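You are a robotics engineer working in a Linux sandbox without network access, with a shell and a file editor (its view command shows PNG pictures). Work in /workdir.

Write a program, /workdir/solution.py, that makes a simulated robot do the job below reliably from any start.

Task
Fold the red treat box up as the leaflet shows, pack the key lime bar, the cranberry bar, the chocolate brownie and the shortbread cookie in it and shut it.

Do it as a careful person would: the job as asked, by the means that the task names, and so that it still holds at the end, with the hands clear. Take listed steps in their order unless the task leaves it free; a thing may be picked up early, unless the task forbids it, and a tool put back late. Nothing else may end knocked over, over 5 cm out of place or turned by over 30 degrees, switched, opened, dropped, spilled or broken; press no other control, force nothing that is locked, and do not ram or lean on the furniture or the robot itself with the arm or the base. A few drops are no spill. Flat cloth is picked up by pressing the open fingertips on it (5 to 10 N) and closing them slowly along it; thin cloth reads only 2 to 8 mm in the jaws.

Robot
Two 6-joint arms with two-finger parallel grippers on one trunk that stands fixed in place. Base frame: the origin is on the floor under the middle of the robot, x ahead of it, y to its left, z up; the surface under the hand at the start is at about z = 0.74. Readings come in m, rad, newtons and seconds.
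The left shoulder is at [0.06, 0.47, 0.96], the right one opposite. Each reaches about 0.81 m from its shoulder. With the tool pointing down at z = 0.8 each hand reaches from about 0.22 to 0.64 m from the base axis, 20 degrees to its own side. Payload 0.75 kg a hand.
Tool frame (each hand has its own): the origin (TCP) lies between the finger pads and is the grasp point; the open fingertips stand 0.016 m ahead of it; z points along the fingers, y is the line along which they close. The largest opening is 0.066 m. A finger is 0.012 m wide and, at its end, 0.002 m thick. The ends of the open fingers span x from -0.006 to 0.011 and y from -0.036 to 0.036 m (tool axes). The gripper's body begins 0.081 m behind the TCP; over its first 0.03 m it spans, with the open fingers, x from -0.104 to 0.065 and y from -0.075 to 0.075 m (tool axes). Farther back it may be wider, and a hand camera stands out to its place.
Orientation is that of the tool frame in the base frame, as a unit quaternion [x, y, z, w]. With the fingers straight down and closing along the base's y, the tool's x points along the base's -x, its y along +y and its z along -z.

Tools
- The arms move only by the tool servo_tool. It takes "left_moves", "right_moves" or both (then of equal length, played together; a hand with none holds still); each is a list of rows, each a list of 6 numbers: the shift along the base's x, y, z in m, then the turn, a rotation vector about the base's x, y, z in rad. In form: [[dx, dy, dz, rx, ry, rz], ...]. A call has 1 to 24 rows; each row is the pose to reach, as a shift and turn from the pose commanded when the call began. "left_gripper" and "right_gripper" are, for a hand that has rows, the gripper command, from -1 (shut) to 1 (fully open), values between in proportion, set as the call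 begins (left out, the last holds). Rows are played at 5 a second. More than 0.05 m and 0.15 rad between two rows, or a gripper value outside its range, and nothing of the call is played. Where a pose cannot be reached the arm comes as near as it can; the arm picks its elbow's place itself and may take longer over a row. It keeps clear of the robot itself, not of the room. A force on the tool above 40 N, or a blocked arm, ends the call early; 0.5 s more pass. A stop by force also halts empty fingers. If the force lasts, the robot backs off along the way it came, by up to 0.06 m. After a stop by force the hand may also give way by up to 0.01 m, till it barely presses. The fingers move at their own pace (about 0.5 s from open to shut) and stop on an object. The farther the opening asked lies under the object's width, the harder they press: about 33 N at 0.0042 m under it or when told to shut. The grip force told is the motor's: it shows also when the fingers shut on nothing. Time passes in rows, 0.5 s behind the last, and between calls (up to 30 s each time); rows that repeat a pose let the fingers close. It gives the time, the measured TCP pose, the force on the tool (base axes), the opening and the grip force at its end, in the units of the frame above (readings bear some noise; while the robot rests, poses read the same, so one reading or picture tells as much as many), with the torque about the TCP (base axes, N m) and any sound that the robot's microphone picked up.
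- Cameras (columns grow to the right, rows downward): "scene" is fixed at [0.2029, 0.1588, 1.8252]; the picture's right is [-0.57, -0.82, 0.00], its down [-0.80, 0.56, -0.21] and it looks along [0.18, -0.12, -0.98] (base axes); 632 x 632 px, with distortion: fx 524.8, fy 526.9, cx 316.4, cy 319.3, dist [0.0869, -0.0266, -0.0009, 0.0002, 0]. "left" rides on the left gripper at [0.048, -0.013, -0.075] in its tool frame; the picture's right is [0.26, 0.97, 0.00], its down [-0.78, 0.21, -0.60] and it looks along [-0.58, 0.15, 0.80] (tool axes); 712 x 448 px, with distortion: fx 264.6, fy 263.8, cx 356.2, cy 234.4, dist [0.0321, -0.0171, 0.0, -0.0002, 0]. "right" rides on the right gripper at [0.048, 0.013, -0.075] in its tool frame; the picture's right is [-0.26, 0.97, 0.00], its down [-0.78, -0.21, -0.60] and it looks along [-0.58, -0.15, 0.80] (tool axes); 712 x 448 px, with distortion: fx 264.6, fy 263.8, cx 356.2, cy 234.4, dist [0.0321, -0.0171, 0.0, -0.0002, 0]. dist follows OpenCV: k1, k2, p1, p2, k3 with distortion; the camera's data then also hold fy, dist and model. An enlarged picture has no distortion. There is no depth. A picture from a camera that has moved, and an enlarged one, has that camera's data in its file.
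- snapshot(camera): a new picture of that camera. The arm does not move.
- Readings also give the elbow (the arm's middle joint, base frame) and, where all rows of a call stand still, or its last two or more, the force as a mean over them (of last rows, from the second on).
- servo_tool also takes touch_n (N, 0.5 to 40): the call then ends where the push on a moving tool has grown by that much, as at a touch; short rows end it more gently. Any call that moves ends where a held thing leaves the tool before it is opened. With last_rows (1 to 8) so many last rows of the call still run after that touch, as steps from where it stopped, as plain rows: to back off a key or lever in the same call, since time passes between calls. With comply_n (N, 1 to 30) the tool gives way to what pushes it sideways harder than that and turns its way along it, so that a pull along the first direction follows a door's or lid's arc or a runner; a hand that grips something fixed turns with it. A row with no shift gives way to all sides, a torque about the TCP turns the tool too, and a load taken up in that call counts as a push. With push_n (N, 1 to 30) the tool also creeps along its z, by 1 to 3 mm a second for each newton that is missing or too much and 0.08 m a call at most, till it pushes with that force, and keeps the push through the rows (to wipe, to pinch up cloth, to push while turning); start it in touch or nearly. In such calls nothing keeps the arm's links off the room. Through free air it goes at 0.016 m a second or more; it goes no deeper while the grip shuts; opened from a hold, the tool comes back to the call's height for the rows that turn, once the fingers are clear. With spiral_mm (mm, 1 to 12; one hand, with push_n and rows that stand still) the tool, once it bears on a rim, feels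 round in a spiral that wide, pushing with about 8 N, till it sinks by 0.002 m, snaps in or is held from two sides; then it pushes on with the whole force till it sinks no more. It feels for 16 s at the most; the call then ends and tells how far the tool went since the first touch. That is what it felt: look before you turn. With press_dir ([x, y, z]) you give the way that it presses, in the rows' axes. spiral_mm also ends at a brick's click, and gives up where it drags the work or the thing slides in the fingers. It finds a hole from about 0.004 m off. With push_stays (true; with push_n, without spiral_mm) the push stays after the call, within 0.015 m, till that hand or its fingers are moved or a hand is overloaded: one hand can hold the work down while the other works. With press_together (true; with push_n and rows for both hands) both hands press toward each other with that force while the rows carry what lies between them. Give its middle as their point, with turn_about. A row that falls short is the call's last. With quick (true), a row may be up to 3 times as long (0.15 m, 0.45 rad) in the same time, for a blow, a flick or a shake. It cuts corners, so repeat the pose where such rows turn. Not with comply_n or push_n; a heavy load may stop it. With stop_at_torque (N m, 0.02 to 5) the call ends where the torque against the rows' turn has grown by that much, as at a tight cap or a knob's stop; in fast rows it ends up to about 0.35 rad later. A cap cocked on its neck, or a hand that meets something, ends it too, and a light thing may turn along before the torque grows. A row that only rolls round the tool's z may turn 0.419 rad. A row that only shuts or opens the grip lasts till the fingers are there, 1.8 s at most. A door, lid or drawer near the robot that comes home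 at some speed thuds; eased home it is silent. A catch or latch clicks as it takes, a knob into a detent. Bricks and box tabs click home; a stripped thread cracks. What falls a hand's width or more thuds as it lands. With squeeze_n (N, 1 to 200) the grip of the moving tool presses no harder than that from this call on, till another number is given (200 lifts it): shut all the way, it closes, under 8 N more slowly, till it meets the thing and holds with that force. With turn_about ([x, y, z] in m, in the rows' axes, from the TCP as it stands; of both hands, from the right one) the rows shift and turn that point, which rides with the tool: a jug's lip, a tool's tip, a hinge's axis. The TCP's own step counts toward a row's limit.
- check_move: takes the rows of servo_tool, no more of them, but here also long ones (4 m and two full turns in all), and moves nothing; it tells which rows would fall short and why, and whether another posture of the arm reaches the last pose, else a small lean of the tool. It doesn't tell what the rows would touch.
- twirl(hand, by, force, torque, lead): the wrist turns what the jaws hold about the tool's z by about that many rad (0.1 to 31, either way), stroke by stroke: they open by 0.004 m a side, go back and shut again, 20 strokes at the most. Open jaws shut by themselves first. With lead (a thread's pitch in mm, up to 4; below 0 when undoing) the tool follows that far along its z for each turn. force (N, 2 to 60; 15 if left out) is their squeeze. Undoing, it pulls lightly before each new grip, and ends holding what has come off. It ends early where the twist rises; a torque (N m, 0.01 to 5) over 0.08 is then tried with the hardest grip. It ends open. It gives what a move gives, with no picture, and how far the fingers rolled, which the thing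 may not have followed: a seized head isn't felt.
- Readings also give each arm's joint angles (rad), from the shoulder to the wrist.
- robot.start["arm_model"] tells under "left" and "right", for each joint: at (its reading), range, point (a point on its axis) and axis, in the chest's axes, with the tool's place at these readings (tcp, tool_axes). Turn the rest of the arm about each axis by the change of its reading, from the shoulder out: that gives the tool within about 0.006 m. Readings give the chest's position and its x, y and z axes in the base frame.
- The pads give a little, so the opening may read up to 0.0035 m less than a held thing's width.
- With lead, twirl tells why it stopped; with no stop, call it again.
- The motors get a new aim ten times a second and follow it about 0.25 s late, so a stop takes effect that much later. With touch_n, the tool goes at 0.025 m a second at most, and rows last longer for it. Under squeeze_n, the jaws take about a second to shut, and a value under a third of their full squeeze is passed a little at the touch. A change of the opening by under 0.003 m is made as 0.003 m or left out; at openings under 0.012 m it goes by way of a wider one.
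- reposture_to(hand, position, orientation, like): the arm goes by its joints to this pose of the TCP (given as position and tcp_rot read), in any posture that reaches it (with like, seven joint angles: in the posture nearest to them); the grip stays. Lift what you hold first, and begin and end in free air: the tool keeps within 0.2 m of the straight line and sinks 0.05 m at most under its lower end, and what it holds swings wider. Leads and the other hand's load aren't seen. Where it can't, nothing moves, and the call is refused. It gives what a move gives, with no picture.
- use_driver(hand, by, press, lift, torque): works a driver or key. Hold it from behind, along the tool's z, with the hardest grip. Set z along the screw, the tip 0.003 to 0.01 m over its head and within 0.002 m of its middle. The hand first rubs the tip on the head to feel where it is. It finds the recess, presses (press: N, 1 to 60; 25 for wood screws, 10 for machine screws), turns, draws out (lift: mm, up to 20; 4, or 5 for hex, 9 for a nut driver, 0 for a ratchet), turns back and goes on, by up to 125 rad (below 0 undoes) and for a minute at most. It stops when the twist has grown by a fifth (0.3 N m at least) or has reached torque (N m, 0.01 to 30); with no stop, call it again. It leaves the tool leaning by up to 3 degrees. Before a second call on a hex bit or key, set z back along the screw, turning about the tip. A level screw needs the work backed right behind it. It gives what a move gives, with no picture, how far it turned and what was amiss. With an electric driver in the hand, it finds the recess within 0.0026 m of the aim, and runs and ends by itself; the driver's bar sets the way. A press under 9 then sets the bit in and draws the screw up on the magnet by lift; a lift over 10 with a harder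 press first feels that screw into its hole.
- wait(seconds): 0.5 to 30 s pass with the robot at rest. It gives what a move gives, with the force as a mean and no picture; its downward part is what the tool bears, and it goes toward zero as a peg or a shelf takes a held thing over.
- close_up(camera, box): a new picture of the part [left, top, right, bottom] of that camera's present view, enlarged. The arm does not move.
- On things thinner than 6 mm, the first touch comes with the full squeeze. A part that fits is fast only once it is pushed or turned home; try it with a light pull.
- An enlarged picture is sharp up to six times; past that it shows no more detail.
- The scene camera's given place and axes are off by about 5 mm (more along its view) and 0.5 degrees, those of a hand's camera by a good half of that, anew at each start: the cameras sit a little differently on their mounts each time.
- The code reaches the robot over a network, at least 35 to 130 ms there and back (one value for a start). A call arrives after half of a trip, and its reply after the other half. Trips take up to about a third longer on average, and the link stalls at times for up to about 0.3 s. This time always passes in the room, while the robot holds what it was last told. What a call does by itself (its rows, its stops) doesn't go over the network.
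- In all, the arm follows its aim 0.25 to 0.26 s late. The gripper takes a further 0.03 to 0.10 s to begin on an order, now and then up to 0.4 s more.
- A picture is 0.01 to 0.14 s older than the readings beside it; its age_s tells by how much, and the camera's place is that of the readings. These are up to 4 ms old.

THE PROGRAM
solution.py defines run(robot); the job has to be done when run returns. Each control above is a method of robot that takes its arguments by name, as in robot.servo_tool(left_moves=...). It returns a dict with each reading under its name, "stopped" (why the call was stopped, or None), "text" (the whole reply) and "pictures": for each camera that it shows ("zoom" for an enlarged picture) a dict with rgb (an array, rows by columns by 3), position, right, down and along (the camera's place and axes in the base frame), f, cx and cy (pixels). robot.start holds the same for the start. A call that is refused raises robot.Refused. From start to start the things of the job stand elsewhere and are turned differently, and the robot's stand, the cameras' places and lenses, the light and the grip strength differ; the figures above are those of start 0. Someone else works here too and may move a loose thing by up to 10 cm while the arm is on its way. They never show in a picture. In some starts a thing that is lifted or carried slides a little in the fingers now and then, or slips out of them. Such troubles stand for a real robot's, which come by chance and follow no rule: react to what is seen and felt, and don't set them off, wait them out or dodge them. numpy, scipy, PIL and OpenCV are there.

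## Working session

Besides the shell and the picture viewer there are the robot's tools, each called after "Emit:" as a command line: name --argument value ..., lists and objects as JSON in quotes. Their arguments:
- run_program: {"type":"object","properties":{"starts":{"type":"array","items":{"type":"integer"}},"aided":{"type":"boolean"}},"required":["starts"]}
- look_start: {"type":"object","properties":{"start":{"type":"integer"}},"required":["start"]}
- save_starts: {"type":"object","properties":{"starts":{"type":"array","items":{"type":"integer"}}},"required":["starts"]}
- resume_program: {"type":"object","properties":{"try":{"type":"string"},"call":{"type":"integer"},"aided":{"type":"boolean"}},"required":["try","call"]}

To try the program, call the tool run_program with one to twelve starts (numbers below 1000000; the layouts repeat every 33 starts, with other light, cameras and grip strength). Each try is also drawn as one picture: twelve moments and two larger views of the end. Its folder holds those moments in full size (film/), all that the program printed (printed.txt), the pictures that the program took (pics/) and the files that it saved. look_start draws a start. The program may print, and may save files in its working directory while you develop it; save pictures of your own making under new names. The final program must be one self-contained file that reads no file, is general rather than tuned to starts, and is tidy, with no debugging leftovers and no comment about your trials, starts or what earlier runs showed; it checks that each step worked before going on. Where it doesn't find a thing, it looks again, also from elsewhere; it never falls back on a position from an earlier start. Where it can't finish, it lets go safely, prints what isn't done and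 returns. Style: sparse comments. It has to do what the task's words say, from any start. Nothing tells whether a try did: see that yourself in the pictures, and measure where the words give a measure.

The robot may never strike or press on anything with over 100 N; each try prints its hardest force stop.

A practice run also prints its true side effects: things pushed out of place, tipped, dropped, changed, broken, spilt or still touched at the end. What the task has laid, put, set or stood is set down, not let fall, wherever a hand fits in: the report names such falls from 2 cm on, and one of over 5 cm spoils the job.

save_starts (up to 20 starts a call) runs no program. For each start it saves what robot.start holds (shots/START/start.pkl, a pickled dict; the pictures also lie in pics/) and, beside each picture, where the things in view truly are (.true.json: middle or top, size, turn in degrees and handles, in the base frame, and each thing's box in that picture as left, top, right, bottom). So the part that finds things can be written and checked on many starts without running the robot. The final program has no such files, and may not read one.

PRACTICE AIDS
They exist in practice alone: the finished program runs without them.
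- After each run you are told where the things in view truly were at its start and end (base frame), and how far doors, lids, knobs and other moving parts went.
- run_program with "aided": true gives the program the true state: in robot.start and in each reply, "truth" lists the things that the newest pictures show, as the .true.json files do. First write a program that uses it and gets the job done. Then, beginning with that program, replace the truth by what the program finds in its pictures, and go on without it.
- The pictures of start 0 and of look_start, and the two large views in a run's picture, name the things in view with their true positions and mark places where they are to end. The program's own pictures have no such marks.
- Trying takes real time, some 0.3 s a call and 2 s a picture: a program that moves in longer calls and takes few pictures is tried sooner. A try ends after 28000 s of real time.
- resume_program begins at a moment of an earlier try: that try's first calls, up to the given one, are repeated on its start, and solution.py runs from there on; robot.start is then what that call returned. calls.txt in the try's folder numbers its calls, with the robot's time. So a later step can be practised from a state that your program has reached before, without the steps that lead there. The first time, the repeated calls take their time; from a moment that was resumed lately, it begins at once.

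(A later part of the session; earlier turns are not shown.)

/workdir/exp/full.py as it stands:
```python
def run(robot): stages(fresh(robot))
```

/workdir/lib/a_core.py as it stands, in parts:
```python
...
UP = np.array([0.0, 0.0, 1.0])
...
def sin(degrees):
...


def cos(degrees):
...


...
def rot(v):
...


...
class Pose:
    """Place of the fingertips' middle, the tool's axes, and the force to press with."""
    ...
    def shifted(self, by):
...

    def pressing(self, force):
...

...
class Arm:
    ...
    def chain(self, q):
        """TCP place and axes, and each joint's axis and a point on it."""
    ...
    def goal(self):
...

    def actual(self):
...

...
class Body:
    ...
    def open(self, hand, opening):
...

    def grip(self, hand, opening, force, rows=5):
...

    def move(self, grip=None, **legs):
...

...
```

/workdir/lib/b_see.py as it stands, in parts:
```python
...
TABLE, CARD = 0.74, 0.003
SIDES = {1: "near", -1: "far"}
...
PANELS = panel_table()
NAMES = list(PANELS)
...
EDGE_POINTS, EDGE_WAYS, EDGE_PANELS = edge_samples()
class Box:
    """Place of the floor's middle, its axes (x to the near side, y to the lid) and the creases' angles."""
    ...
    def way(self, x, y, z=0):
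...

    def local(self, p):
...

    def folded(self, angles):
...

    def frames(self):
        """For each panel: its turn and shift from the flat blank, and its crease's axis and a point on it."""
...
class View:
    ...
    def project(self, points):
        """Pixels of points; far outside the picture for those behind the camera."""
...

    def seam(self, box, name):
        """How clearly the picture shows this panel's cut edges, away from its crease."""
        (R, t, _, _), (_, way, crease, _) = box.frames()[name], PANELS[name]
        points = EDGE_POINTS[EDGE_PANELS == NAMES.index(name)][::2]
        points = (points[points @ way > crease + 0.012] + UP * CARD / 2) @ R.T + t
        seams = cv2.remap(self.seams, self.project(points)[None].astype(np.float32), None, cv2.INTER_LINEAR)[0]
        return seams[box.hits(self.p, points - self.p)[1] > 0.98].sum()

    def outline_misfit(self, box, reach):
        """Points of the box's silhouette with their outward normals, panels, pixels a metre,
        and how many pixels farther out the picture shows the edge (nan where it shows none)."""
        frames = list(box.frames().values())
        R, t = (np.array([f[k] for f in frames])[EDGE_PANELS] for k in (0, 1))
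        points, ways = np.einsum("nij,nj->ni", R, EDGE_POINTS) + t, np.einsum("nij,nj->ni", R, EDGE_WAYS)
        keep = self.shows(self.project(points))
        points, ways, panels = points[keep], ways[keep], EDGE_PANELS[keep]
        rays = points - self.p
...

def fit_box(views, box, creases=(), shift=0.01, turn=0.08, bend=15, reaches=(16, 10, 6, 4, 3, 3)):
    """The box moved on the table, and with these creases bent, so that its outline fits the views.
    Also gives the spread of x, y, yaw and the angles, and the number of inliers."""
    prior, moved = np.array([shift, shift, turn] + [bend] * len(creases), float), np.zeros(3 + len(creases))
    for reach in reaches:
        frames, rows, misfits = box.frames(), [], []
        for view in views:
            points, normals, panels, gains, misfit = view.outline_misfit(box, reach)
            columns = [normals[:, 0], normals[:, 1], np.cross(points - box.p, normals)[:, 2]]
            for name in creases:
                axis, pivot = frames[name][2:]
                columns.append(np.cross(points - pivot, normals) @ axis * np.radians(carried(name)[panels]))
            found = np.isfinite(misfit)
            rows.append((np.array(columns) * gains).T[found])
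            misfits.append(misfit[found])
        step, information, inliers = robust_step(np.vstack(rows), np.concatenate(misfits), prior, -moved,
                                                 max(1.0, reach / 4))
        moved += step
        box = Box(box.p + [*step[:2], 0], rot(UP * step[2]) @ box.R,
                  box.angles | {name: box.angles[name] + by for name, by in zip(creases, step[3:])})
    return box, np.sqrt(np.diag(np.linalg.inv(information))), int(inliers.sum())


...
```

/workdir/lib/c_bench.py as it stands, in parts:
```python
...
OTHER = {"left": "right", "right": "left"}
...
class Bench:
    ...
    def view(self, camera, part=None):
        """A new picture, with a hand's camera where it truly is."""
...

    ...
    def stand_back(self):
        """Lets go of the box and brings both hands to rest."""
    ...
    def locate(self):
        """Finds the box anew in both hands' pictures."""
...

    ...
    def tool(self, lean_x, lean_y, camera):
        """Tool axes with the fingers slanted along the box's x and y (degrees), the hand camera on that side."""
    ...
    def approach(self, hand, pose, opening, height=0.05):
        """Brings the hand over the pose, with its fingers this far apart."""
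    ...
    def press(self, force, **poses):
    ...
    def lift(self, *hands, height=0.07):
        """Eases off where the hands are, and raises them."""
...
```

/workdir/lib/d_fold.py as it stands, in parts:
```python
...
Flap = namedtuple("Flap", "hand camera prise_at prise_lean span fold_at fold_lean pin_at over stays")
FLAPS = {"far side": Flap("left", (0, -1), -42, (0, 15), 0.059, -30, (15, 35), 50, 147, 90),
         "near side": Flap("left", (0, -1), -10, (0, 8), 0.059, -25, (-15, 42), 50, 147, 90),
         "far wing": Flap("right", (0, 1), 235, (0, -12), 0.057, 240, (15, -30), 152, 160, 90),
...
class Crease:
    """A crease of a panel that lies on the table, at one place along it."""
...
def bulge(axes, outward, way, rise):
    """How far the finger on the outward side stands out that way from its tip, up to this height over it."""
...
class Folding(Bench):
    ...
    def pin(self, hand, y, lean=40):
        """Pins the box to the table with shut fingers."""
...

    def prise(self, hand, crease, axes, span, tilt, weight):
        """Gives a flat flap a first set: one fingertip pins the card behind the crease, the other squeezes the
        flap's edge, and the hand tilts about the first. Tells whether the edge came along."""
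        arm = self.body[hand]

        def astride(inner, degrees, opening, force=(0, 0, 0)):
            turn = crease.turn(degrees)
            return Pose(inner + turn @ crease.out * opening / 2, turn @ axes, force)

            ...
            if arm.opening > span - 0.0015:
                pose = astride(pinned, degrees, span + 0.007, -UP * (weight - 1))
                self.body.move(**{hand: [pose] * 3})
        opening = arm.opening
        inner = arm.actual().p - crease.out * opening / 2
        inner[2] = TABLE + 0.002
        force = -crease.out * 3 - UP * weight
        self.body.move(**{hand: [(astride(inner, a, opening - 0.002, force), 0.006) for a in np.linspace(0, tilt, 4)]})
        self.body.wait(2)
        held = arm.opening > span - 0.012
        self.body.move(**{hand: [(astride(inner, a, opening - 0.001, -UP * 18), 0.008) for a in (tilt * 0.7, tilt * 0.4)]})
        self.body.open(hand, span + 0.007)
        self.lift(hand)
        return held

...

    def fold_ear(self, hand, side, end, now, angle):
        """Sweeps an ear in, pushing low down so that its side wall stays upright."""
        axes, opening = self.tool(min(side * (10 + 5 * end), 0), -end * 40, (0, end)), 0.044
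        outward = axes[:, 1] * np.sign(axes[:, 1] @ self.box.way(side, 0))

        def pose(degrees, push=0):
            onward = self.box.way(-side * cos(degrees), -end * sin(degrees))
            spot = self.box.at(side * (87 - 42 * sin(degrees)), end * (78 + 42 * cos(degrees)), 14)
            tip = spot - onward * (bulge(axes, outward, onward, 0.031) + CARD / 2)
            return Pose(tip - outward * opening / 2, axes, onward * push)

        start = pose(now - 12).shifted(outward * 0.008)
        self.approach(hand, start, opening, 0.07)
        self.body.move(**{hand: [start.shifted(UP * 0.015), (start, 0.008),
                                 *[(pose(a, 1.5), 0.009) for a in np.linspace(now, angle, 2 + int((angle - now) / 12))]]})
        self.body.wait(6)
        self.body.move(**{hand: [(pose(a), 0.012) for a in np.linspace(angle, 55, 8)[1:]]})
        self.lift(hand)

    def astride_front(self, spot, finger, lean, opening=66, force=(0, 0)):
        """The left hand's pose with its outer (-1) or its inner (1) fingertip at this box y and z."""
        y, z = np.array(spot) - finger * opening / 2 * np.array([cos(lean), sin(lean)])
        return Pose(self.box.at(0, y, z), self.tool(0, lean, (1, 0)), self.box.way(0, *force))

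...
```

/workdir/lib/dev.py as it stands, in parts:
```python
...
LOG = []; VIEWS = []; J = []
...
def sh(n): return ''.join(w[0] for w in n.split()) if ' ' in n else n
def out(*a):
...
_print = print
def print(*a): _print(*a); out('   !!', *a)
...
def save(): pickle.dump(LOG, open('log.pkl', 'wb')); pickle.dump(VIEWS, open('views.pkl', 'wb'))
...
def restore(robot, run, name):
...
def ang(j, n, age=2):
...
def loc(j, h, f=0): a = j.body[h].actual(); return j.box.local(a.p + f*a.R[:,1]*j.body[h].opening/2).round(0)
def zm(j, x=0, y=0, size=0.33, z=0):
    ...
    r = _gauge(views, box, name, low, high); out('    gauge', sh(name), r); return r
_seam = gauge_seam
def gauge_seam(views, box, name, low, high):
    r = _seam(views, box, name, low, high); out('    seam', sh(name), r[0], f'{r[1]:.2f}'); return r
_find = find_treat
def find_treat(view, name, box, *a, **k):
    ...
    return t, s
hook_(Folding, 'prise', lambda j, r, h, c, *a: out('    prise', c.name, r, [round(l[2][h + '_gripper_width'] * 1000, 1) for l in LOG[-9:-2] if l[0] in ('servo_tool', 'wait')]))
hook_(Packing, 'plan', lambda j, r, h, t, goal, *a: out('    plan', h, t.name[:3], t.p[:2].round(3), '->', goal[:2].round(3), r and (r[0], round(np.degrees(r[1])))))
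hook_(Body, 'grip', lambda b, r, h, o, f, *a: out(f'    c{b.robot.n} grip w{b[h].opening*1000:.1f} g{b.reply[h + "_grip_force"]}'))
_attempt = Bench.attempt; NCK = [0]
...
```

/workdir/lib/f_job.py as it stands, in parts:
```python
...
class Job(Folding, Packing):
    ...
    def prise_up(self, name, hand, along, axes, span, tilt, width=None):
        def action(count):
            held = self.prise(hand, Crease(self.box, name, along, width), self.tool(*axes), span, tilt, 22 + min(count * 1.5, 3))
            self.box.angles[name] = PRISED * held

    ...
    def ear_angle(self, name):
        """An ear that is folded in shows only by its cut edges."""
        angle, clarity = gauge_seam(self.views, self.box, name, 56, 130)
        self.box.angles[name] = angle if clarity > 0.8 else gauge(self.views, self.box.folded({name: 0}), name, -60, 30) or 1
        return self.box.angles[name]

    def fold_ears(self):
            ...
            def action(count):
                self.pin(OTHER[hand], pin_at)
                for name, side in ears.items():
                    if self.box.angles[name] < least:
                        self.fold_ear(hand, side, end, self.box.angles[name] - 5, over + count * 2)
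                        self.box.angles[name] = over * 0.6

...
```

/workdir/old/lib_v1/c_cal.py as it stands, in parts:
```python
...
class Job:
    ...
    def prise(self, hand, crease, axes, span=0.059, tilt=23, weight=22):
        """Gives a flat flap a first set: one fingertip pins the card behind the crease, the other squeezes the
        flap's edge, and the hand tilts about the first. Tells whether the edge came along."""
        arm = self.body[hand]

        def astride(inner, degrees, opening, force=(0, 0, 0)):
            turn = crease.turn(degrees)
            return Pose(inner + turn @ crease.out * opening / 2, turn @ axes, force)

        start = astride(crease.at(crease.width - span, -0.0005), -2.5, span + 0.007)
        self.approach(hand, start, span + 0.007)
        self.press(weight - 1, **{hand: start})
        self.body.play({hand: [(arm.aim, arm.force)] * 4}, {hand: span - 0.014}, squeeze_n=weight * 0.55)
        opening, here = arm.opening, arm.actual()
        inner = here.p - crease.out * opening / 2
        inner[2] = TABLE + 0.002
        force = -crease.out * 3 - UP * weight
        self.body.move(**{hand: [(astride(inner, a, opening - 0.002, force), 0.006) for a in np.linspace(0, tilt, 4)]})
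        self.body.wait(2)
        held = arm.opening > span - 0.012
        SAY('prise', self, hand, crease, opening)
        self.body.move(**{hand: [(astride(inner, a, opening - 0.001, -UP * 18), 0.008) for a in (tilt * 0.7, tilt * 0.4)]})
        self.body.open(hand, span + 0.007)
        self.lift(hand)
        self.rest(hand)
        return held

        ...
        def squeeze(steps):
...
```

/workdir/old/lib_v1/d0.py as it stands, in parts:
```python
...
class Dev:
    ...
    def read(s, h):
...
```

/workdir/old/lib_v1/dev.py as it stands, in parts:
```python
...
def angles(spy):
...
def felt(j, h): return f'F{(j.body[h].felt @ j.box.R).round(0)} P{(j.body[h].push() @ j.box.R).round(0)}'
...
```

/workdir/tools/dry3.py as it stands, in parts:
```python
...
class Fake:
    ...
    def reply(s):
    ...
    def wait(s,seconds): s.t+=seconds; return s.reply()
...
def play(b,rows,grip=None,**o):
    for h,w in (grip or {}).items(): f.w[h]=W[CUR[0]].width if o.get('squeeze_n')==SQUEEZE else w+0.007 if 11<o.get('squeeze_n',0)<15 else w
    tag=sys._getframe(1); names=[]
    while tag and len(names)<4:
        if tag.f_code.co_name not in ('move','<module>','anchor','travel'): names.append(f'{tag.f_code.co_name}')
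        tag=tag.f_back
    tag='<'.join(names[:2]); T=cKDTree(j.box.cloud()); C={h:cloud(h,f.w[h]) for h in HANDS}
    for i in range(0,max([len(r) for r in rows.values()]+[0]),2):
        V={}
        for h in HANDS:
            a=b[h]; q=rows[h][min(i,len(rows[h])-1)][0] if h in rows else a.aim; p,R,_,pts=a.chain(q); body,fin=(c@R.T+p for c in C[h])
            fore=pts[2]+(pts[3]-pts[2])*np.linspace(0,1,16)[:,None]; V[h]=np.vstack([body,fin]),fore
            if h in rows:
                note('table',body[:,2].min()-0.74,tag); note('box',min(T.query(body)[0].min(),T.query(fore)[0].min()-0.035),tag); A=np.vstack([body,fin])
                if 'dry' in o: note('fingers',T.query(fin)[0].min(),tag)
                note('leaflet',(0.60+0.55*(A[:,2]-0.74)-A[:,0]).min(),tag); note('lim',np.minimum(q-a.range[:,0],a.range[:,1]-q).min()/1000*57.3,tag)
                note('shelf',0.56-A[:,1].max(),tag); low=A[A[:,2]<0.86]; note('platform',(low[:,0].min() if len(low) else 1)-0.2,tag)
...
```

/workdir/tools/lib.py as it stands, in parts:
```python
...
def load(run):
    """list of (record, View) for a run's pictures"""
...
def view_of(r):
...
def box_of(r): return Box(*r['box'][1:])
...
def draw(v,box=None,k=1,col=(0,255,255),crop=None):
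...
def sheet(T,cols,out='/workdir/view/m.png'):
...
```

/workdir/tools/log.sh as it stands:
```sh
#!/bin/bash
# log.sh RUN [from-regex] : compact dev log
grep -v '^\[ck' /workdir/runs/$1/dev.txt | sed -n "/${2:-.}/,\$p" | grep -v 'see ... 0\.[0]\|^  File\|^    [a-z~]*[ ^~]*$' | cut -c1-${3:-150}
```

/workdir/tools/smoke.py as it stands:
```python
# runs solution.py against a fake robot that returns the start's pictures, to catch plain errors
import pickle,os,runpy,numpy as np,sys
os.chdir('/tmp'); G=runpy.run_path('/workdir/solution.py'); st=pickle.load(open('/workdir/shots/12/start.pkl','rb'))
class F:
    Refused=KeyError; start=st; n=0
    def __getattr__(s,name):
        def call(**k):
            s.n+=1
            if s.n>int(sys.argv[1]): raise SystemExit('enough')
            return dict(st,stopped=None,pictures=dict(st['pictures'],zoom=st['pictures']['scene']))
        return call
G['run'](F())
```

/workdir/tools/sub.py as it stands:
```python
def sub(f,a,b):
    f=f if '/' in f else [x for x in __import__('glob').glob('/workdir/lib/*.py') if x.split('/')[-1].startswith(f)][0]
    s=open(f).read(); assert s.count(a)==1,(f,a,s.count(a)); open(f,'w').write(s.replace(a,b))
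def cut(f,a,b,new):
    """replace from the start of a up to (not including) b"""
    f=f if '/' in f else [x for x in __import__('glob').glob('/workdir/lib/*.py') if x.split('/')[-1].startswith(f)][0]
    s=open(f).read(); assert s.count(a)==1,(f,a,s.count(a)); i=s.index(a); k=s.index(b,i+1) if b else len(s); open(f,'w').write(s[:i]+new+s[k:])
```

```bash
cd /workdir && cat >> lib/dev.py <<'EOF'
def peek(j, h, tag, *names):
    a = j.body[h]; j.view(h); g = j.body.reply[h + '_grip_force']
    if any(np.isnan(ang(j, n, 1)) for n in names): zm(j, 0, 40, 0.45, 30)
    t = j.body.robot.truth.get('red treat box'); e = j.box.local(np.array(t['centre']) + j.body.robot.off)
    out('  ', tag, f'w{a.opening*1000:.1f} g{g}', loc(j,h,-1), loc(j,h,1), 'e', ((a.actual().p-a.goal().p)@j.box.R*1000).round(0), 'F', (a.felt@j.box.R).round(0), ' '.join(f'{sh(n)}={ang(j,n,2):.1f}' for n in names), f"box({e[0]:.0f},{e[1]:.0f},{(t['yaw'] + j.body.robot.dyaw - np.degrees(j.box.yaw) + 180) % 360 - 180:.1f})")
EOF
cat > exp/e33.py <<'EOF'
def prise_x(self, hand, crease, axes, span, tilt, weight, squeeze, pull):
    arm = self.body[hand]
    def astride(inner, degrees, opening, force=(0, 0, 0)):
        turn = crease.turn(degrees)
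        return Pose(inner + turn @ crease.out * opening / 2, turn @ axes, force)
    pinned = crease.at(crease.width - span, -0.0005); start = astride(pinned, -2.5, span + 0.007)
    self.approach(hand, start, span + 0.007); self.press(weight - 1, **{hand: start}); peek(self, hand, 'pressed', crease.name)
    self.body.grip(hand, span - 0.014, squeeze, 4); peek(self, hand, 'gripped', crease.name)
    opening = arm.opening; inner = arm.actual().p - crease.out * opening / 2; inner[2] = TABLE + 0.002
    force = -crease.out * pull - UP * weight
    for a in (0, 2, 4, 6, 9, 12, 16, 20, tilt):
        self.body.move(**{hand: [(astride(inner, a, opening - 0.002, force), 0.006)]}); peek(self, hand, f'tilt{a}', crease.name)
        if arm.opening < span - 0.0135: break
    self.body.open(hand, span + 0.007); self.lift(hand); self.stand_back(); self.locate()
    return a == tilt
def ear_x(self, hand, side, end, now, angle):
    axes, opening = self.tool(min(side * (10 + 5 * end), 0), -end * 40, (0, end)), 0.044
    outward = axes[:, 1] * np.sign(axes[:, 1] @ self.box.way(side, 0)); names = (f"{SIDES[side]} {'front' if end < 0 else 'back'} ear", SIDES[side] + ' side')
    def pose(degrees, push=0):
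        onward = self.box.way(-side * cos(degrees), -end * sin(degrees))
        spot = self.box.at(side * (87 - 42 * sin(degrees)), end * (78 + 42 * cos(degrees)), 14)
        tip = spot - onward * (bulge(axes, outward, onward, 0.031) + CARD / 2)
        return Pose(tip - outward * opening / 2, axes, onward * push)
    start = pose(now - 12).shifted(outward * 0.008); self.approach(hand, start, opening, 0.07)
    self.body.move(**{hand: [start.shifted(UP * 0.015), (start, 0.008)]}); peek(self, hand, 'start', *names)
    for a in (-5, 5, 15, 25, 35, 50, 70, 90, 110, 130, 145, angle):
        if a > angle: continue
        self.body.move(**{hand: [(pose(a, 1.5), 0.009)]}); peek(self, hand, f'a{a}', *names)
        if ang(self, names[0]) < a - 25: break
    self.body.wait(4)
    self.body.move(**{hand: [(pose(x), 0.012) for x in np.linspace(a, min(55, a - 30), 8)[1:]]}); self.lift(hand); peek(self, hand, 'after', *names)
def run(robot):
    try:
        if robot.start['clock'] < 200:
            j = restore(robot, '052_start6', '88')
            for sq, pull in ((12, 3), (16, 3), (16, 7)):
                out('try', sq, pull)
                if prise_x(j, 'left', Crease(j.box, 'far side', -42), j.tool(0, 15, (0, -1)), 0.059, 24, 22, sq, pull): break
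            prise_x(j, 'left', Crease(j.box, 'near side', -10), j.tool(0, 8, (0, -1)), 0.059, 24, 22, 12, 3)
        else:
            j = restore(robot, '052_start0', '206'); j.box.angles |= {'near front ear': -10, 'far front ear': -14}
            for hand, end, at, over in (('right', 1, -108, 158), ('left', -1, 50, 138)):
                j.pin(OTHER[hand], at)
                for side in (-1, 1): ear_x(j, hand, side, end, -18, over)
                j.stand_back(); j.locate()
    except Exception: out(traceback.format_exc()); _print(traceback.format_exc()[-100:])
    finally: save()
EOF
./mk exp/e33.py && python3 tools/smoke.py 60 2>&1 | tail -3; tail -3 /tmp/dev.txt
```

```text
                                      ~^^^^^^^^^^
TypeError: 'NoneType' object is not subscriptable

                                                                          ~^^^^^^^^^^
TypeError: 'NoneType' object is not subscriptable
```

Emit:
resume_program --try "052_start6" --call 88 --aided true

```text
start 6: the program ran to its end; ended at 214 s after 100 calls; force stops 0; side effects: none; picture: runs/053_start6/film.png
truly, at the start (base frame, m): red treat box middle [0.409, 0.115, 0.741], turned 166.0 degrees; key lime bar middle [0.358, 0.38, 0.749], turned -28.0 degrees; red treat box inside top [0.408, 0.114, 0.743], turned 166.0 degrees; cranberry bar middle [0.621, 0.351, 0.749], turned -22.0 degrees; chocolate brownie middle [0.525, 0.341, 0.749], turned -155.0 degrees; shortbread cookie middle [0.569, -0.24, 0.749], turned -74.0 degrees; red treat box lid middle [0.358, -0.085, 0.741], turned to 0.0 degrees (shut 90.0, open 0.0); red treat box back wall middle [0.383, 0.013, 0.741], turned to -0.0 degrees (shut 90.0, open 0.0); red treat box right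 lid wing middle [0.26, -0.063, 0.741], turned to 0.0 degrees (shut 90.0, open 0.0); red treat box right back ear middle [0.276, 0.04, 0.741], turned to 0.0 degrees (shut 90.0, open 0.0); red treat box left lid wing middle [0.455, -0.112, 0.741], turned to 0.0 degrees (shut 90.0, open 0.0); red treat box lid flap middle [0.335, -0.178, 0.741], turned to 0.0 degrees (shut 90.0, open 0.0); red treat box left back ear middle [0.49, -0.014, 0.741], turned to 0.0 degrees (shut 90.0, open 0.0); red treat box inner wall middle [0.448, 0.271, 0.741], turned to 0.0 degrees (shut 90.0, open 0.0); red treat box right side middle [0.302, 0.142, 0.741], turned to 0.0 degrees (shut 90.0, open 0.0); red treat box wall top middle [0.441, 0.244, 0.741], turned to -0.0 degrees (shut 90.0, open 0.0)
truly, at the end (base frame, m): red treat box middle [0.391, 0.084, 0.741], turned -178.0 degrees; key lime bar middle [0.358, 0.38, 0.749], turned -28.0 degrees; red treat box inside top [0.391, 0.082, 0.743], turned -178.0 degrees; cranberry bar middle [0.621, 0.351, 0.749], turned -22.0 degrees; chocolate brownie middle [0.525, 0.341, 0.749], turned -155.0 degrees; shortbread cookie middle [0.567, -0.284, 0.749], turned -84.0 degrees; red treat box lid flap middle [0.403, -0.218, 0.742], turned to 0.3 degrees (shut 90.0, open 0.0); red treat box inner wall middle [0.384, 0.244, 0.742], turned to -0.0 degrees (shut 90.0, open 0.0); red treat box wall top middle [0.385, 0.217, 0.742], turned to 0.1 degrees (shut 90.0, open 0.0); red treat box front wall middle [0.386, 0.19, 0.742], turned to 0.3 degrees (shut 90.0, open 0.0); red treat box left front ear middle [0.497, 0.196, 0.742], turned to 0.7 degrees (shut 90.0, open 0.0); red treat box lid middle [0.399, -0.122, 0.742], turned to -0.0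 degrees (shut 90.0, open 0.0); red treat box right front ear middle [0.276, 0.187, 0.746], turned to 0.2 degrees (shut 90.0, open 0.0); red treat box left lid wing middle [0.499, -0.121, 0.742], turned to 0.3 degrees (shut 90.0, open 0.0); red treat box right lid wing middle [0.299, -0.129, 0.742], turned to 0.1 degrees (shut 90.0, open 0.0); red treat box left side middle [0.501, 0.088, 0.742], turned to 0.3 degrees (shut 90.0, open 0.0)
truly, parts that move: red treat box lid turns from 90 (shut) to 0 (open) degrees: 0 at the start, -0.2 to 0.1 on the way, -0 at the end; red treat box back wall turns from 90 (shut) to 0 (open) degrees: -0 at the start, -0.1 to 0.2 on the way, 0 at the end; red treat box right lid wing turns from 90 (shut) to 0 (open) degrees: 0 at the start, 0 to 0.1 on the way, 0.1 at the end; red treat box right back ear turns from 90 (shut) to 0 (open) degrees: 0 at the start, 0 to 0.5 on the way, 0.5 at the end; red treat box left lid wing turns from 90 (shut) to 0 (open) degrees: 0 at the start, 0 to 0.3 on the way, 0.3 at the end; red treat box lid flap turns from 90 (shut) to 0 (open) degrees: 0 at the start, 0 to 0.3 on the way, 0.3 at the end; red treat box left back ear turns from 90 (shut) to 0 (open) degrees: 0 at the start, 0 to 0.6 on the way, 0.6 at the end; red treat box inner wall turns from 90 (shut) to 0 (open) degrees: 0 at the start, 0 to 0 on the way, -0 at the end
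```

Emit:
resume_program --try "052_start0" --call 206 --aided true

```text
start 0: the program ran to its end; ended at 384 s after 66 calls; force stops 0; side effects: treat box right back ear is still touched; picture: runs/054_start0/film.png
truly, at the start (base frame, m): red treat box middle [0.443, 0.096, 0.741], turned 146.0 degrees; key lime bar middle [0.417, 0.365, 0.749], turned 121.0 degrees; red treat box inside top [0.442, 0.094, 0.743], turned 146.0 degrees; cranberry bar middle [0.524, 0.394, 0.749], turned 125.0 degrees; chocolate brownie middle [0.645, 0.373, 0.749], turned 21.0 degrees; shortbread cookie middle [0.35, -0.414, 0.749], turned 43.0 degrees; flashlight battery middle [0.546, 0.58, 0.889], turned -90.0 degrees; red treat box lid middle [0.326, -0.074, 0.741], turned to -0.0 degrees (shut 90.0, open 0.0); red treat box back wall middle [0.383, 0.009, 0.741], turned to -0.0 degrees (shut 90.0, open 0.0); red treat box right lid wing middle [0.242, -0.02, 0.741], turned to 0.0 degrees (shut 90.0, open 0.0); red treat box left lid wing middle [0.407, -0.134, 0.741], turned to 0.0 degrees (shut 90.0, open 0.0); red treat box right back ear middle [0.292, 0.071, 0.741], turned to 0.0 degrees (shut 90.0, open 0.0); red treat box left back ear middle [0.475, -0.053, 0.741], turned to 0.0 degrees (shut 90.0, open 0.0); red treat box lid flap middle [0.272, -0.153, 0.741], turned to 0.0 degrees (shut 90.0, open 0.0); flashlight battery middle [0.545, 0.661, 0.889], turned -90.0 degrees; red treat box right side middle [0.352, 0.158, 0.741], turned to 0.0 degrees (shut 90.0, open 0.0)
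truly, at the end (base frame, m): red treat box middle [0.386, -0.287, 0.837], turned -126.0 degrees; key lime bar middle [0.417, 0.365, 0.749], turned 121.0 degrees; red treat box inside top [0.388, -0.286, 0.838], turned -126.0 degrees; cranberry bar middle [0.524, 0.394, 0.749], turned 125.0 degrees; chocolate brownie middle [0.645, 0.373, 0.749], turned 21.0 degrees; shortbread cookie middle [0.35, -0.414, 0.749], turned 43.0 degrees; red treat box right back ear middle [0.449, -0.35, 0.952], turned to -46.2 degrees (shut 90.0, open 0.0); red treat box right side middle [0.366, -0.304, 0.922], turned to 91.5 degrees (shut 90.0, open 0.0); red treat box back wall middle [0.482, -0.329, 0.85], turned to -1.7 degrees (shut 90.0, open 0.0); red treat box right lid wing middle [0.544, -0.417, 0.947], turned to 0.3 degrees (shut 90.0, open 0.0); red treat box right front ear middle [0.267, -0.264, 0.913], turned to -10.3 degrees (shut 90.0, open 0.0); red treat box lid middle [0.572, -0.372, 0.861], turned to -0.8 degrees (shut 90.0, open 0.0); red treat box left back ear middle [0.487, -0.266, 0.806], turned to 85.4 degrees (shut 90.0, open 0.0); red treat box front wall middle [0.29, -0.245, 0.824], turned to 1.1 degrees (shut 90.0, open 0.0); red treat box left side middle [0.421, -0.228, 0.771], turned to 76.2 degrees (shut 90.0, open 0.0); flashlight battery middle [0.546, 0.58, 0.889], turned -90.0 degrees
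truly, parts that move: red treat box lid turns from 90 (shut) to 0 (open) degrees: -0 at the start, -0.8 to 4.2 on the way, -0.8 at the end; red treat box back wall turns from 90 (shut) to 0 (open) degrees: -0 at the start, -5.4 to 0.3 on the way, -1.7 at the end; red treat box right lid wing turns from 90 (shut) to 0 (open) degrees: 0 at the start, 0 to 0.4 on the way, 0.3 at the end; red treat box left lid wing turns from 90 (shut) to 0 (open) degrees: 0 at the start, 0 to 0.3 on the way, 0.2 at the end; red treat box right back ear turns from 90 (shut) to 0 (open) degrees: 0 at the start, -46.2 to 19.1 on the way, -46.2 at the end; red treat box left back ear turns from 90 (shut) to 0 (open) degrees: 0 at the start, -31.9 to 148 on the way, 85.4 at the end; red treat box lid flap turns from 90 (shut) to 0 (open) degrees: 0 at the start, 0 to 0.4 on the way, 0.4 at the end; red treat box right side turns from 90 (shut) to 0 (open) degrees: 0 at the start, 0 to 144.7 on the way, 91.5 at the end
                                  ^^^^^^^^^^^^^^^^^^^^^^^^^^^^^^^^^^^^
RuntimeError: box mislocated
```

```bash
cd /workdir; for r in $(ls runs | tail -2); do echo == $r; tools/log.sh $r . 190; done
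```

```text
== 053_start6
try 12 3
   pressed w65.3 g0.2 [-72. -39.   1.] [-137.  -38.   -1.] e [ 3.  3. -1.] F [-6.  3. 25.] fs=0.0 box(-0,-0,0.1)
    c94 grip w63.8 g9.4
   gripped w63.8 g9.4 [-73. -39.   1.] [-136.  -38.   -1.] e [ 3.  3. -1.] F [ 3. -1. 24.] fs=-0.0 box(-1,-1,0.1)
   tilt0 w62.4 g10.4 [-71. -40.   2.] [-133.  -40.    2.] e [ 2. -2. -0.] F [-14.   6.  14.] fs=2.8 box(1,-1,0.1)
   tilt2 w62.2 g10.7 [-70. -40.   2.] [-132.  -40.    4.] e [ 2. -2. -0.] F [-12.   5.  15.] fs=5.4 box(2,-1,1.1)
   tilt4 w62.2 g9.6 [-70. -41.   2.] [-132.  -40.    6.] e [ 2. -2. -0.] F [-12.   4.  15.] fs=7.7 box(2,-1,1.1)
   tilt6 w62.1 g10.0 [-70. -41.   2.] [-132.  -41.    8.] e [ 2. -2. -1.] F [-10.   5.  15.] fs=10.1 box(2,-1,1.1)
   tilt9 w61.9 g10.9 [-70. -41.   2.] [-131.  -40.   11.] e [ 3. -2. -1.] F [-10.   5.  16.] fs=13.7 box(2,-1,1.1)
   tilt12 w45.1 g0.1 [-71. -40.   2.] [-115.  -40.   10.] e [10. -2. -2.] F [ 1. -1. 20.] fs=0.1 box(1,-1,1.1)
   c112 t140 box(3,-3,-2.1) mm0.024 [0,0]  err(1,-1,0.1)
try 16 3
   pressed w65.5 g0.1 [-71. -40.   2.] [-136.  -38.   -1.] e [ 4.  3. -1.] F [10. -5. 25.] fs=0.1 box(1,-2,0.1)
    c116 grip w60.5 g15.2
   gripped w60.5 g15.2 [-74. -39.   1.] [-135.  -38.   -1.] e [ 3.  3. -1.] F [-3.  2. 25.] fs=0.2 box(-0,-3,0.1)
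   tilt0 w49.6 g13.6 [-78. -41.   2.] [-128.  -41.    2.] e [ 1. -2. -0.] F [-8.  2. 15.] fs=2.2 box(6,-1,1.1)
   tilt2 w49.5 g12.8 [-78. -41.   1.] [-127.  -41.    3.] e [ 1. -2. -1.] F [-10.   5.  15.] fs=4.1 box(6,-1,1.1)
   tilt4 w49.5 g12.6 [-78. -41.   2.] [-127.  -41.    5.] e [ 1. -2. -1.] F [-11.   5.  15.] fs=6.0 box(6,-1,1.1)
   tilt6 w49.5 g11.6 [-78. -41.   2.] [-127.  -41.    7.] e [ 1. -2. -1.] F [-9.  4. 15.] fs=8.2 box(6,-1,1.1)
   tilt9 w49.1 g11.9 [-78. -41.   2.] [-126.  -41.    9.] e [ 1. -2. -1.] F [-11.   4.  15.] fs=11.3 box(6,-1,1.1)
   tilt12 w49.0 g11.3 [-77. -42.   2.] [-125.  -42.   12.] e [ 2. -3. -1.] F [-11.   4.  14.] fs=3.8 box(7,-2,1.1)
   tilt16 w43.7 g0.1 [-78. -42.   2.] [-120.  -42.   13.] e [ 3. -3. -2.] F [-8.  3. 15.] fs=0.1 box(7,-2,1.1)
   c136 t164 box(14,-4,0.2) mm0.025 [0,0]  err(1,-1,-0.2)
try 16 7
   pressed w64.9 g0.2 [-72. -39.   1.] [-137.  -38.   -1.] e [ 3.  4. -1.] F [-1.  2. 26.] fs=0.2 box(1,-1,-0.2)
    c140 grip w62.4 g15.9
   gripped w62.4 g15.9 [-73. -39.   1.] [-135.  -38.   -1.] e [ 3.  4. -1.] F [-2.  2. 25.] fs=0.3 box(-0,-1,-0.2)
   tilt0 w50.7 g11.2 [-75. -42.   2.] [-126.  -42.    2.] e [ 2. -3. -0.] F [-8.  3. 15.] fs=2.4 box(8,-1,1.8)
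   tilt2 w48.8 g10.8 [-76. -42.   2.] [-125.  -42.    3.] e [ 3. -3. -1.] F [-12.   4.  15.] fs=3.7 box(9,-2,1.8)
   tilt4 w48.6 g10.3 [-76. -42.   2.] [-125.  -42.    5.] e [ 3. -4. -1.] F [-12.   4.  16.] fs=6.1 box(9,-2,1.8)
   tilt6 w48.6 g10.6 [-76. -42.   1.] [-124.  -42.    6.] e [ 3. -4. -1.] F [-13.   5.  16.] fs=7.8 box(9,-1,1.8)
   tilt9 w48.5 g10.3 [-75. -42.   2.] [-123.  -42.    9.] e [ 4. -4. -2.] F [-11.   4.  15.] fs=10.9 box(9,-1,1.8)
   tilt12 w48.5 g10.1 [-75. -42.   2.] [-122.  -43.   11.] e [ 4. -4. -2.] F [-11.   3.  15.] fs=13.9 box(10,-1,1.8)
   tilt16 w43.5 g0.1 [-75. -42.   2.] [-117.  -42.   13.] e [ 6. -4. -3.] F [-7.  2. 17.] fs=0.0 box(10,-1,1.8)
   c160 t187 box(28,-3,2.9) mm0.023 [0,0]  err(1,-1,0.1)
   pressed w65.5 g0.0 [145. -12.  -1.] [ 79. -11.   1.] e [ 4. -2. -1.] F [ 2. -3. 27.] ns=0.1 box(1,-1,0.1)
    c164 grip w55.1 g10.8
   gripped w55.1 g10.8 [135. -12.  -1.] [ 80. -11.   1.] e [-0. -2. -1.] F [-1.  1. 25.] ns=0.2 box(2,-1,0.1)
   tilt0 w54.9 g11.5 [135. -12.   1.] [ 80. -11.   1.] e [ 1.  0. -1.] F [ 6. -4. 25.] ns=3.4 box(2,-1,0.1)
   tilt2 w54.7 g10.6 [135. -12.   3.] [ 80. -11.   2.] e [ 1. -0. -0.] F [ 6. -4. 22.] ns=5.7 box(2,-1,0.1)
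   tilt4 w54.7 g10.7 [135. -12.   5.] [ 80. -11.   2.] e [ 1.  0. -1.] F [ 7. -6. 23.] ns=8.0 box(2,-1,0.1)
   tilt6 w54.6 g10.2 [134. -12.   7.] [ 80. -11.   2.] e [ 1.  0. -0.] F [ 7. -5. 22.] ns=10.3 box(2,-1,0.1)
   tilt9 w54.4 g9.5 [134. -13.  10.] [ 80. -12.   2.] e [ 1. -0. -0.] F [ 7. -5. 23.] ns=13.6 box(2,-1,0.1)
   tilt12 w54.1 g10.7 [133. -12.  12.] [ 80. -11.   2.] e [ 0.  0. -0.] F [ 8. -6. 24.] ns=17.1 box(1,-1,0.1)
   tilt16 w53.9 g9.7 [132. -12.  16.] [ 80. -11.   2.] e [ 0.  0. -0.] F [ 8. -5. 25.] ns=21.4 box(1,-1,0.1)
   tilt20 w53.6 g9.8 [130. -12.  19.] [ 80. -11.   2.] e [-0. -0. -1.] F [ 9. -5. 25.] ns=26.1 box(1,-1,0.1)
   tilt24 w49.5 g8.7 [129. -12.  22.] [ 84. -11.   2.] e [ 2.  0. -1.] F [ 8. -3. 22.] ns=29.4 box(1,-1,0.1)
   c188 t213 box(24,-0,2.3) mm0.024 [0,0]  err(-1,-1,-0.3)
== 054_start0
   start w43.8 g0.0 [-150.   99.   30.] [-108.   98.   18.] e [-11.  -3.  14.] F [-2. -1.  7.] fbe=-2.8 fs=33.8 box(-2,-0,0.5)
   a-5 w44.3 g0.7 [-102.  117.   21.] [-60. 117.   9.] e [-2. -2.  6.] F [-10.  -6.  -3.] fbe=3.8 fs=75.2 box(-2,1,0.5)
   a5 w44.3 g1.7 [-93. 118.  21.] [-51. 118.   9.] e [-3. -3.  7.] F [-5. -2. -1.] fbe=8.2 fs=82.9 box(-2,1,0.5)
   a15 w44.2 g0.7 [-84. 117.  21.] [-41. 117.   9.] e [-2. -3.  7.] F [-9. -5. -3.] fbe=14.2 fs=89.8 box(-2,1,0.5)
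   a25 w44.0 g0.0 [-75. 118.  18.] [-33. 118.   6.] e [-2. -0.  4.] F [-10.  -6.  -5.] fbe=23.4 fs=92.1 box(-2,1,0.5)
   a35 w44.0 g0.1 [-72. 118.  18.] [-29. 117.   6.] e [-6.  3.  4.] F [-10.  -5.  -4.] fbe=28.7 fs=91.8 box(-2,1,0.5)
   a50 w44.2 g0.2 [-59. 107.  18.] [-17. 107.   6.] e [-1. -1.  4.] F [-6. -4. -4.] fbe=53.3 fs=nan box(-1,1,0.5)
   a70 w44.0 g0.1 [-56.  99.  18.] [-13.  99.   6.] e [-7.  2.  4.] F [ 7. 11.  8.] fbe=67.6 fs=83.1 box(-1,1,0.5)
   a90 w43.8 g0.1 [-57.  90.  18.] [-15.  89.   6.] e [-12.   6.   4.] F [ 6. 12.  7.] fbe=82.8 fs=78.0 box(-1,1,0.5)
   a110 w44.0 g0.0 [-58.  77.  17.] [-15.  77.   5.] e [-12.   9.   3.] F [ 8. 14.  9.] fbe=101.0 fs=75.1 box(-2,1,0.5)
   a130 w43.7 g0.0 [-64.  63.  18.] [-21.  62.   6.] e [-12.   8.   4.] F [ 7. 13.  8.] fbe=118.2 fs=73.3 box(-5,-2,1.5)
   a145 w43.8 g0.2 [-66.  50.  18.] [-23.  50.   6.] e [-6.  4.  4.] F [ 7. 12.  7.] fbe=134.8 fs=72.4 box(-5,-2,1.5)
   a158 w44.2 g0.5 [-72.  43.  18.] [-29.  42.   6.] e [-4.  2.  4.] F [ 9. 10.  7.] fbe=147.4 fs=71.2 box(-5,-2,1.5)
   after w44.0 g0.1 [-49.  98.  88.] [-7. 99. 76.] e [ 1. -1.  0.] F [-0.  1. -5.] fbe=85.5 fs=nan box(-5,-2,1.5)
   start w43.8 g0.0 [ 92. 102.  14.] [136. 102.  15.] e [ 3. -2.  0.] F [4. 5. 6.] nbe=6.9 ns=89.5 box(-5,-2,1.5)
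   a-5 w43.4 g0.1 [ 61. 113.  13.] [104. 115.  14.] e [12. -6. -1.] F [10.  5.  5.] nbe=15.4 ns=107.4 box(-9,-2,3.5)
   a5 w43.0 g0.0 [ 55. 114.  13.] [ 98. 115.  13.] e [13. -6. -1.] F [12.  8.  8.] nbe=15.5 ns=107.5 box(-13,-3,4.5)
   a15 w43.0 g0.0 [ 48. 114.  13.] [ 91. 115.  14.] e [13. -4. -0.] F [13. 10.  8.] nbe=15.6 ns=108.3 box(-16,-4,6.5)
   a25 w42.9 g0.1 [ 40. 114.  13.] [ 83. 115.  13.] e [12. -3. -1.] F [14. 13. 10.] nbe=16.7 ns=107.8 box(-20,-6,7.5)
   a35 w42.9 g0.1 [ 33. 113.  13.] [ 76. 114.  14.] e [10. -1. -1.] F [15. 15. 10.] nbe=17.1 ns=108.8 box(-24,-8,9.5)
   a50 w42.7 g0.0 [ 19. 111.  13.] [ 62. 112.  14.] e [ 5.  4. -1.] F [16. 18. 12.] nbe=17.5 ns=110.9 box(-31,-12,12.5)
   after w44.3 g1.0 [ 39. 111.  75.] [ 83. 112.  75.] e [  9.  -4. -12.] F [ -2.  -8. -15.] nbe=12.2 ns=106.5 box(-21,-3,9.5)
   c272 t383 box(124,390,-9.4) mm0.569 [90,90] ns=92 fs=76 nfe=-10 nbe=-46 fbe=85 back=-2 err(-89,-35,63.2) tilt59
Traceback (most recent call last):
RuntimeError: box mislocated
```

```bash
cd /workdir
cat > /tmp/a.py <<'EOF'
exec(open('/workdir/tools/lib.py').read())
R=load('052_start0'); T=[]
for n in (198,275):
    rs=[r for r in R if r['n'] in (n-1,n)]; b=box_of(rs[0]); t=rs[0]['truth']['red treat box']; b=Box([*(np.array(t['centre'])+rs[0]['off'])[:2],TABLE],rot(UP*np.radians(t['yaw'])),b.angles)
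    crop=[b.at(x,y,z) for x in (-100,100) for y in (-110,110) for z in (0,50)]
    for r in rs:
        v=view_of(r); T+=[draw(v,None,2,crop=crop)]
    v.picture=dict(v.picture,rgb=np.dstack([(v.seams*1700).astype(np.uint8)]*3)); T+=[draw(v,None,2,crop=crop)]
sheet(T,3)
EOF
python3 /tmp/a.py
```

```text
(no output)
```

View /workdir/view/m.png

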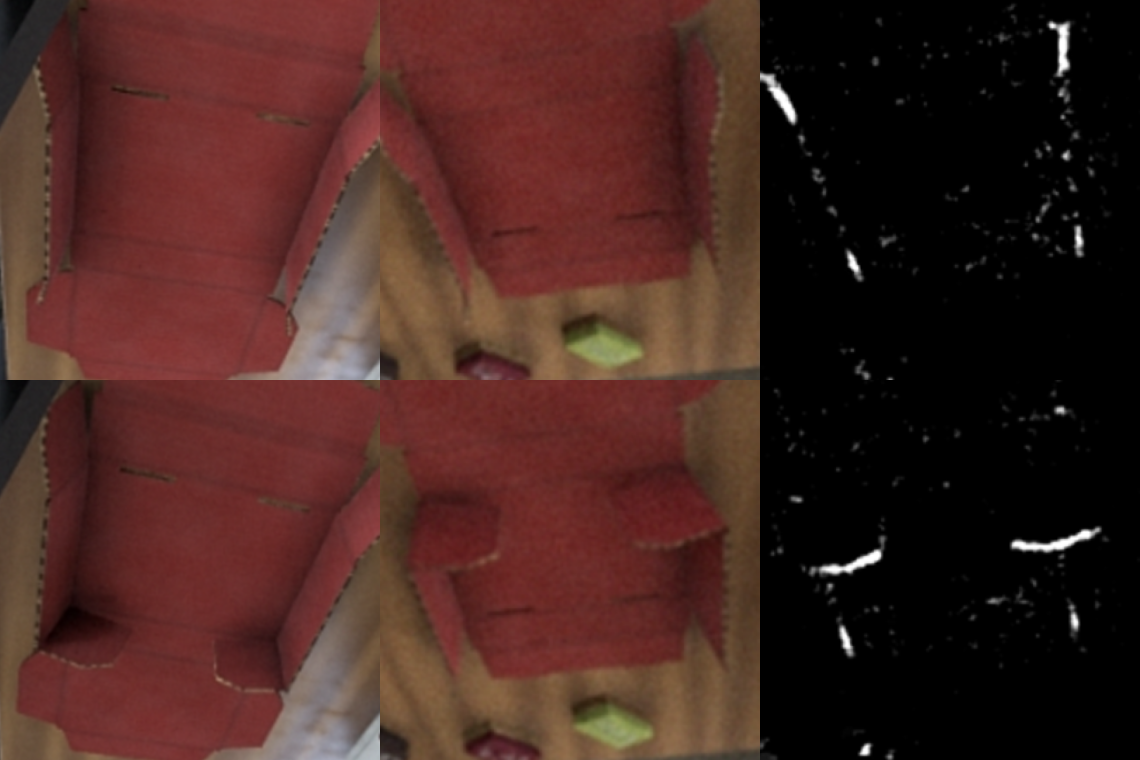

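```bash
cd /workdir && python3 - <<'EOF'
exec(open('tools/sub.py').read())
cut('b_see','    def seam(self, box, name):','    def outline_misfit','''    def seam(self, box, name):
        """How clearly the picture shows the upper cut edges of this panel."""
        R, t = box.frames()[name][:2]
        points = (EDGE_POINTS[EDGE_PANELS == NAMES.index(name)][::2] + UP * CARD / 2) @ R.T + t
        points = points[(points[:, 2] > TABLE + 0.03) & (abs(box.local(points)[:, 0]) < 80)]
        seams = cv2.remap(self.seams, self.project([self.p, *points])[None].astype(np.float32), None, cv2.INTER_LINEAR)
        return seams.sum()

''')
cut('b_see','def gauge_seam','def fit_box','''def gauge_ear(views, box, name):
    """The angle at which the views best show a folded ear's cut edges, and how clearly they do."""
    side = PANELS[name][0]
    clarity, angle = max((sum(view.seam(box.folded({name: angle, side: box.angles[side] - lean}), name) for view in views), angle)
                         for angle in range(56, 130, 2) for lean in (0, 2, 4, 6))
    return angle, clarity


''')
sub('f_','gauge_seam(self.views, self.box, name, 56, 130)','gauge_ear(self.views, self.box, name)')
cut('dev','_seam = gauge_seam','_find = find_treat','''_seam = gauge_ear
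def gauge_ear(views, box, name):
    r = _seam(views, box, name); out('    seam', sh(name), r[0], f'{r[1]:.2f}'); return r
''')
cut('d_','    def fold_ear(self','    def astride_front','''    def fold_ear(self, hand, side, end, now, angle):
        """Comes down astride an ear and sweeps it in, pushing low down so that its side wall stays upright."""
        axes, opening = self.tool(0, -end * 40, (0, end)), 0.044
        outward = self.box.way(side, 0)

        def spot(degrees):
            return self.box.at(side * (87 - 42 * sin(degrees)), end * (78 + 42 * cos(degrees)), 14)

        def pose(degrees, push=0):
            onward = self.box.way(-side * cos(degrees), -end * sin(degrees))
            tip = spot(degrees) - onward * (bulge(axes, outward, onward, 0.031) + CARD / 2)
            return Pose(tip - outward * opening / 2, axes, onward * push)

        start = Pose(spot(now - 5), axes) if now < 30 else pose(30)
        self.approach(hand, start, opening, 0.07)
        sweep = np.linspace(min(now, 40), angle, 2 + int((angle - min(now, 40)) / 12))
        self.body.move(**{hand: [start.shifted(UP * 0.035), (start, 0.01), *[(pose(a, 1.5), 0.009) for a in sweep]]})
        self.body.wait(6)
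        self.body.move(**{hand: [(pose(a), 0.012) for a in np.linspace(angle, 55, 8)[1:]]})
        self.lift(hand)

''')
sub('f_','self.box.angles[name] - 5, over','self.box.angles[name], over')
cut('d_','        pinned = crease.at(crease.width - span','        self.body.wait(2)\n        held','''        start = astride(crease.at(crease.width - span, -0.0005), -2.5, span + 0.007)
        self.approach(hand, start, span + 0.007)
        self.press(21, **{hand: start})
        self.body.grip(hand, span - 0.014, 12, 4)
        inner = arm.actual().p - crease.out * arm.opening / 2
        inner[2] = TABLE + 0.002
        force = -crease.out * 3 - UP * 22
        self.body.move(**{hand: [(astride(inner, a, arm.opening - 0.002, force), 0.006) for a in (-1, 0.5, 2)]})
        # The joints' friction takes a part of the weight, and only a firmly pinned card bears a firm squeeze.
        force -= UP * np.clip(29 - arm.felt[2], 0, 12)
        self.body.move(**{hand: [arm.goal().pressing(force)]})
        self.body.grip(hand, span - 0.018, squeeze, 3)
        opening = arm.opening
        self.body.move(**{hand: [(astride(inner, a, opening - 0.002, force), 0.006) for a in np.linspace(2, tilt, 4)[1:]]})
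''')
sub('d_','span, tilt, weight):','span, tilt, squeeze):')
sub('d_','''        held = arm.opening > span - 0.012
        self.body.move(**{hand: [(astride(inner, a, opening - 0.001, -UP * 18), 0.008) for a in (tilt * 0.7, tilt * 0.4)]})''','''        held = arm.opening > span - 0.016
        self.body.move(**{hand: [(astride(inner, a, opening - 0.001, -UP * 18), 0.008) for a in (tilt, tilt * 0.7, tilt * 0.4)]})''')
sub('f_','span, tilt, 22 + min(count * 1.5, 3))','span, tilt, (15, 17, 13)[count % 3])')
sub('d_','''Flap("left", (0, -1), -42, (0, 15), 0.059, -30, (15, 35), 50, 147, 90)''','''Flap("left", (0, -1), -64, (0, 8), 0.059, -30, (15, 35), 50, 150, 90)''')
sub('d_','''(-15, 42), 50, 147, 90)''','''(-15, 42), 50, 150, 90)''')
sub('dev',"[round(l[2][h + '_gripper_width'] * 1000, 1) for l in LOG[-9:-2] if l[0] in ('servo_tool', 'wait')]","' '.join(f\"{l[2][h + '_gripper_width'] * 1000:.0f}/{l[2][h + '_grip_force']:.0f}/{l[2][h + '_force'][2]:.0f}\" for l in LOG[-9:-2] if l[0] in ('servo_tool', 'wait'))")
sub('dev',"out(f'    c{b.robot.n} grip w","f < 8 and out(f'    c{b.robot.n} grip w")
sub('/workdir/tools/dry3.py',"11<o.get('squeeze_n',0)<15","11<o.get('squeeze_n',0)<18")
sub('/workdir/tools/dry3.py',"p,R,_,pts=a.chain(q); body","p,R,_,pts=a.chain(q); p=p+a.shift; pts=pts+a.shift; body")
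EOF
cat > /tmp/a.py <<'EOF'
exec(open('/workdir/tools/lib.py').read())
import time
for run,ns in (('052_start0',(198,228,275,291,307)),('051_start13',(158,181,247))):
  R=load(run)
  for n in ns:
    rs=[r for r in R if r['n'] in (n-1,n)]; V=[view_of(r) for r in rs]; b=box_of(rs[0]); t=rs[0]['truth']['red treat box']; b=Box([*(np.array(t['centre'])+rs[0]['off'])[:2],TABLE],rot(UP*np.radians(t['yaw'])),b.angles)
    f=fit_box(V,b,['near side','far side'],bend=8,reaches=(12,8,5,3,3))[0]; t0=time.time()
    print(n,[round(f.angles[k]) for k in ('near side','far side')],[(k[:6],*np.round(gauge_ear(V,f,k),2).tolist()) for k in NAMES if 'ear' in k[3:]],round(time.time()-t0,1))
EOF
python3 /tmp/a.py; ./mk exp/full.py && python3 tools/smoke.py 30 2>&1 | tail -3; SHIFT='(-18,10,0)' python3 tools/dry3.py 12 get_ready fold_sides fold_ears fold_front fold_lid | grep -v move
```

```text
198 [90, 91] [('near f', 56.0, 0.25), ('near b', 106.0, 0.16), ('far fr', 64.0, 0.28), ('far ba', 128.0, 0.17)] 0.6
228 [89, 90] [('near f', 60.0, 0.17), ('near b', 72.0, 0.09), ('far fr', 64.0, 0.29), ('far ba', 126.0, 0.35)] 0.6
275 [81, 82] [('near f', 56.0, 0.26), ('near b', 94.0, 2.15), ('far fr', 60.0, 0.29), ('far ba', 92.0, 2.54)] 0.6
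291 [80, 82] [('near f', 64.0, 0.24), ('near b', 94.0, 1.8), ('far fr', 60.0, 0.28), ('far ba', 92.0, 1.91)] 0.6
307 [81, 81] [('near f', 60.0, 0.25), ('near b', 90.0, 2.16), ('far fr', 58.0, 0.3), ('far ba', 94.0, 1.97)] 0.7
158 [96, 98] [('near f', 60.0, 0.2), ('near b', 98.0, 0.06), ('far fr', 60.0, 0.31), ('far ba', 86.0, 0.11)] 0.8
181 [90, 98] [('near f', 56.0, 0.24), ('near b', 124.0, 0.35), ('far fr', 128.0, 0.49), ('far ba', 128.0, 0.13)] 0.8
247 [97, 90] [('near f', 58.0, 0.29), ('near b', 56.0, 0.06), ('far fr', 114.0, 0.29), ('far ba', 72.0, 0.03)] 0.7
enough
12 get_ready 134s 
12 fold_sides 118s lim=8[hook<overfold] platform=6[hook<overfold]
12 fold_ears 100s 
12 fold_front 93s hands=30[lift<seat_tabs]
12 fold_lid 181s platform=18[hook<overfold]
```

```bash
cd /workdir && sed -i 's/clarity > 0.8/clarity > 0.9/' lib/f_job.py && ./mk exp/full.py && python3 tools/smoke.py 30 2>&1 | tail -1
```

```text
enough
```

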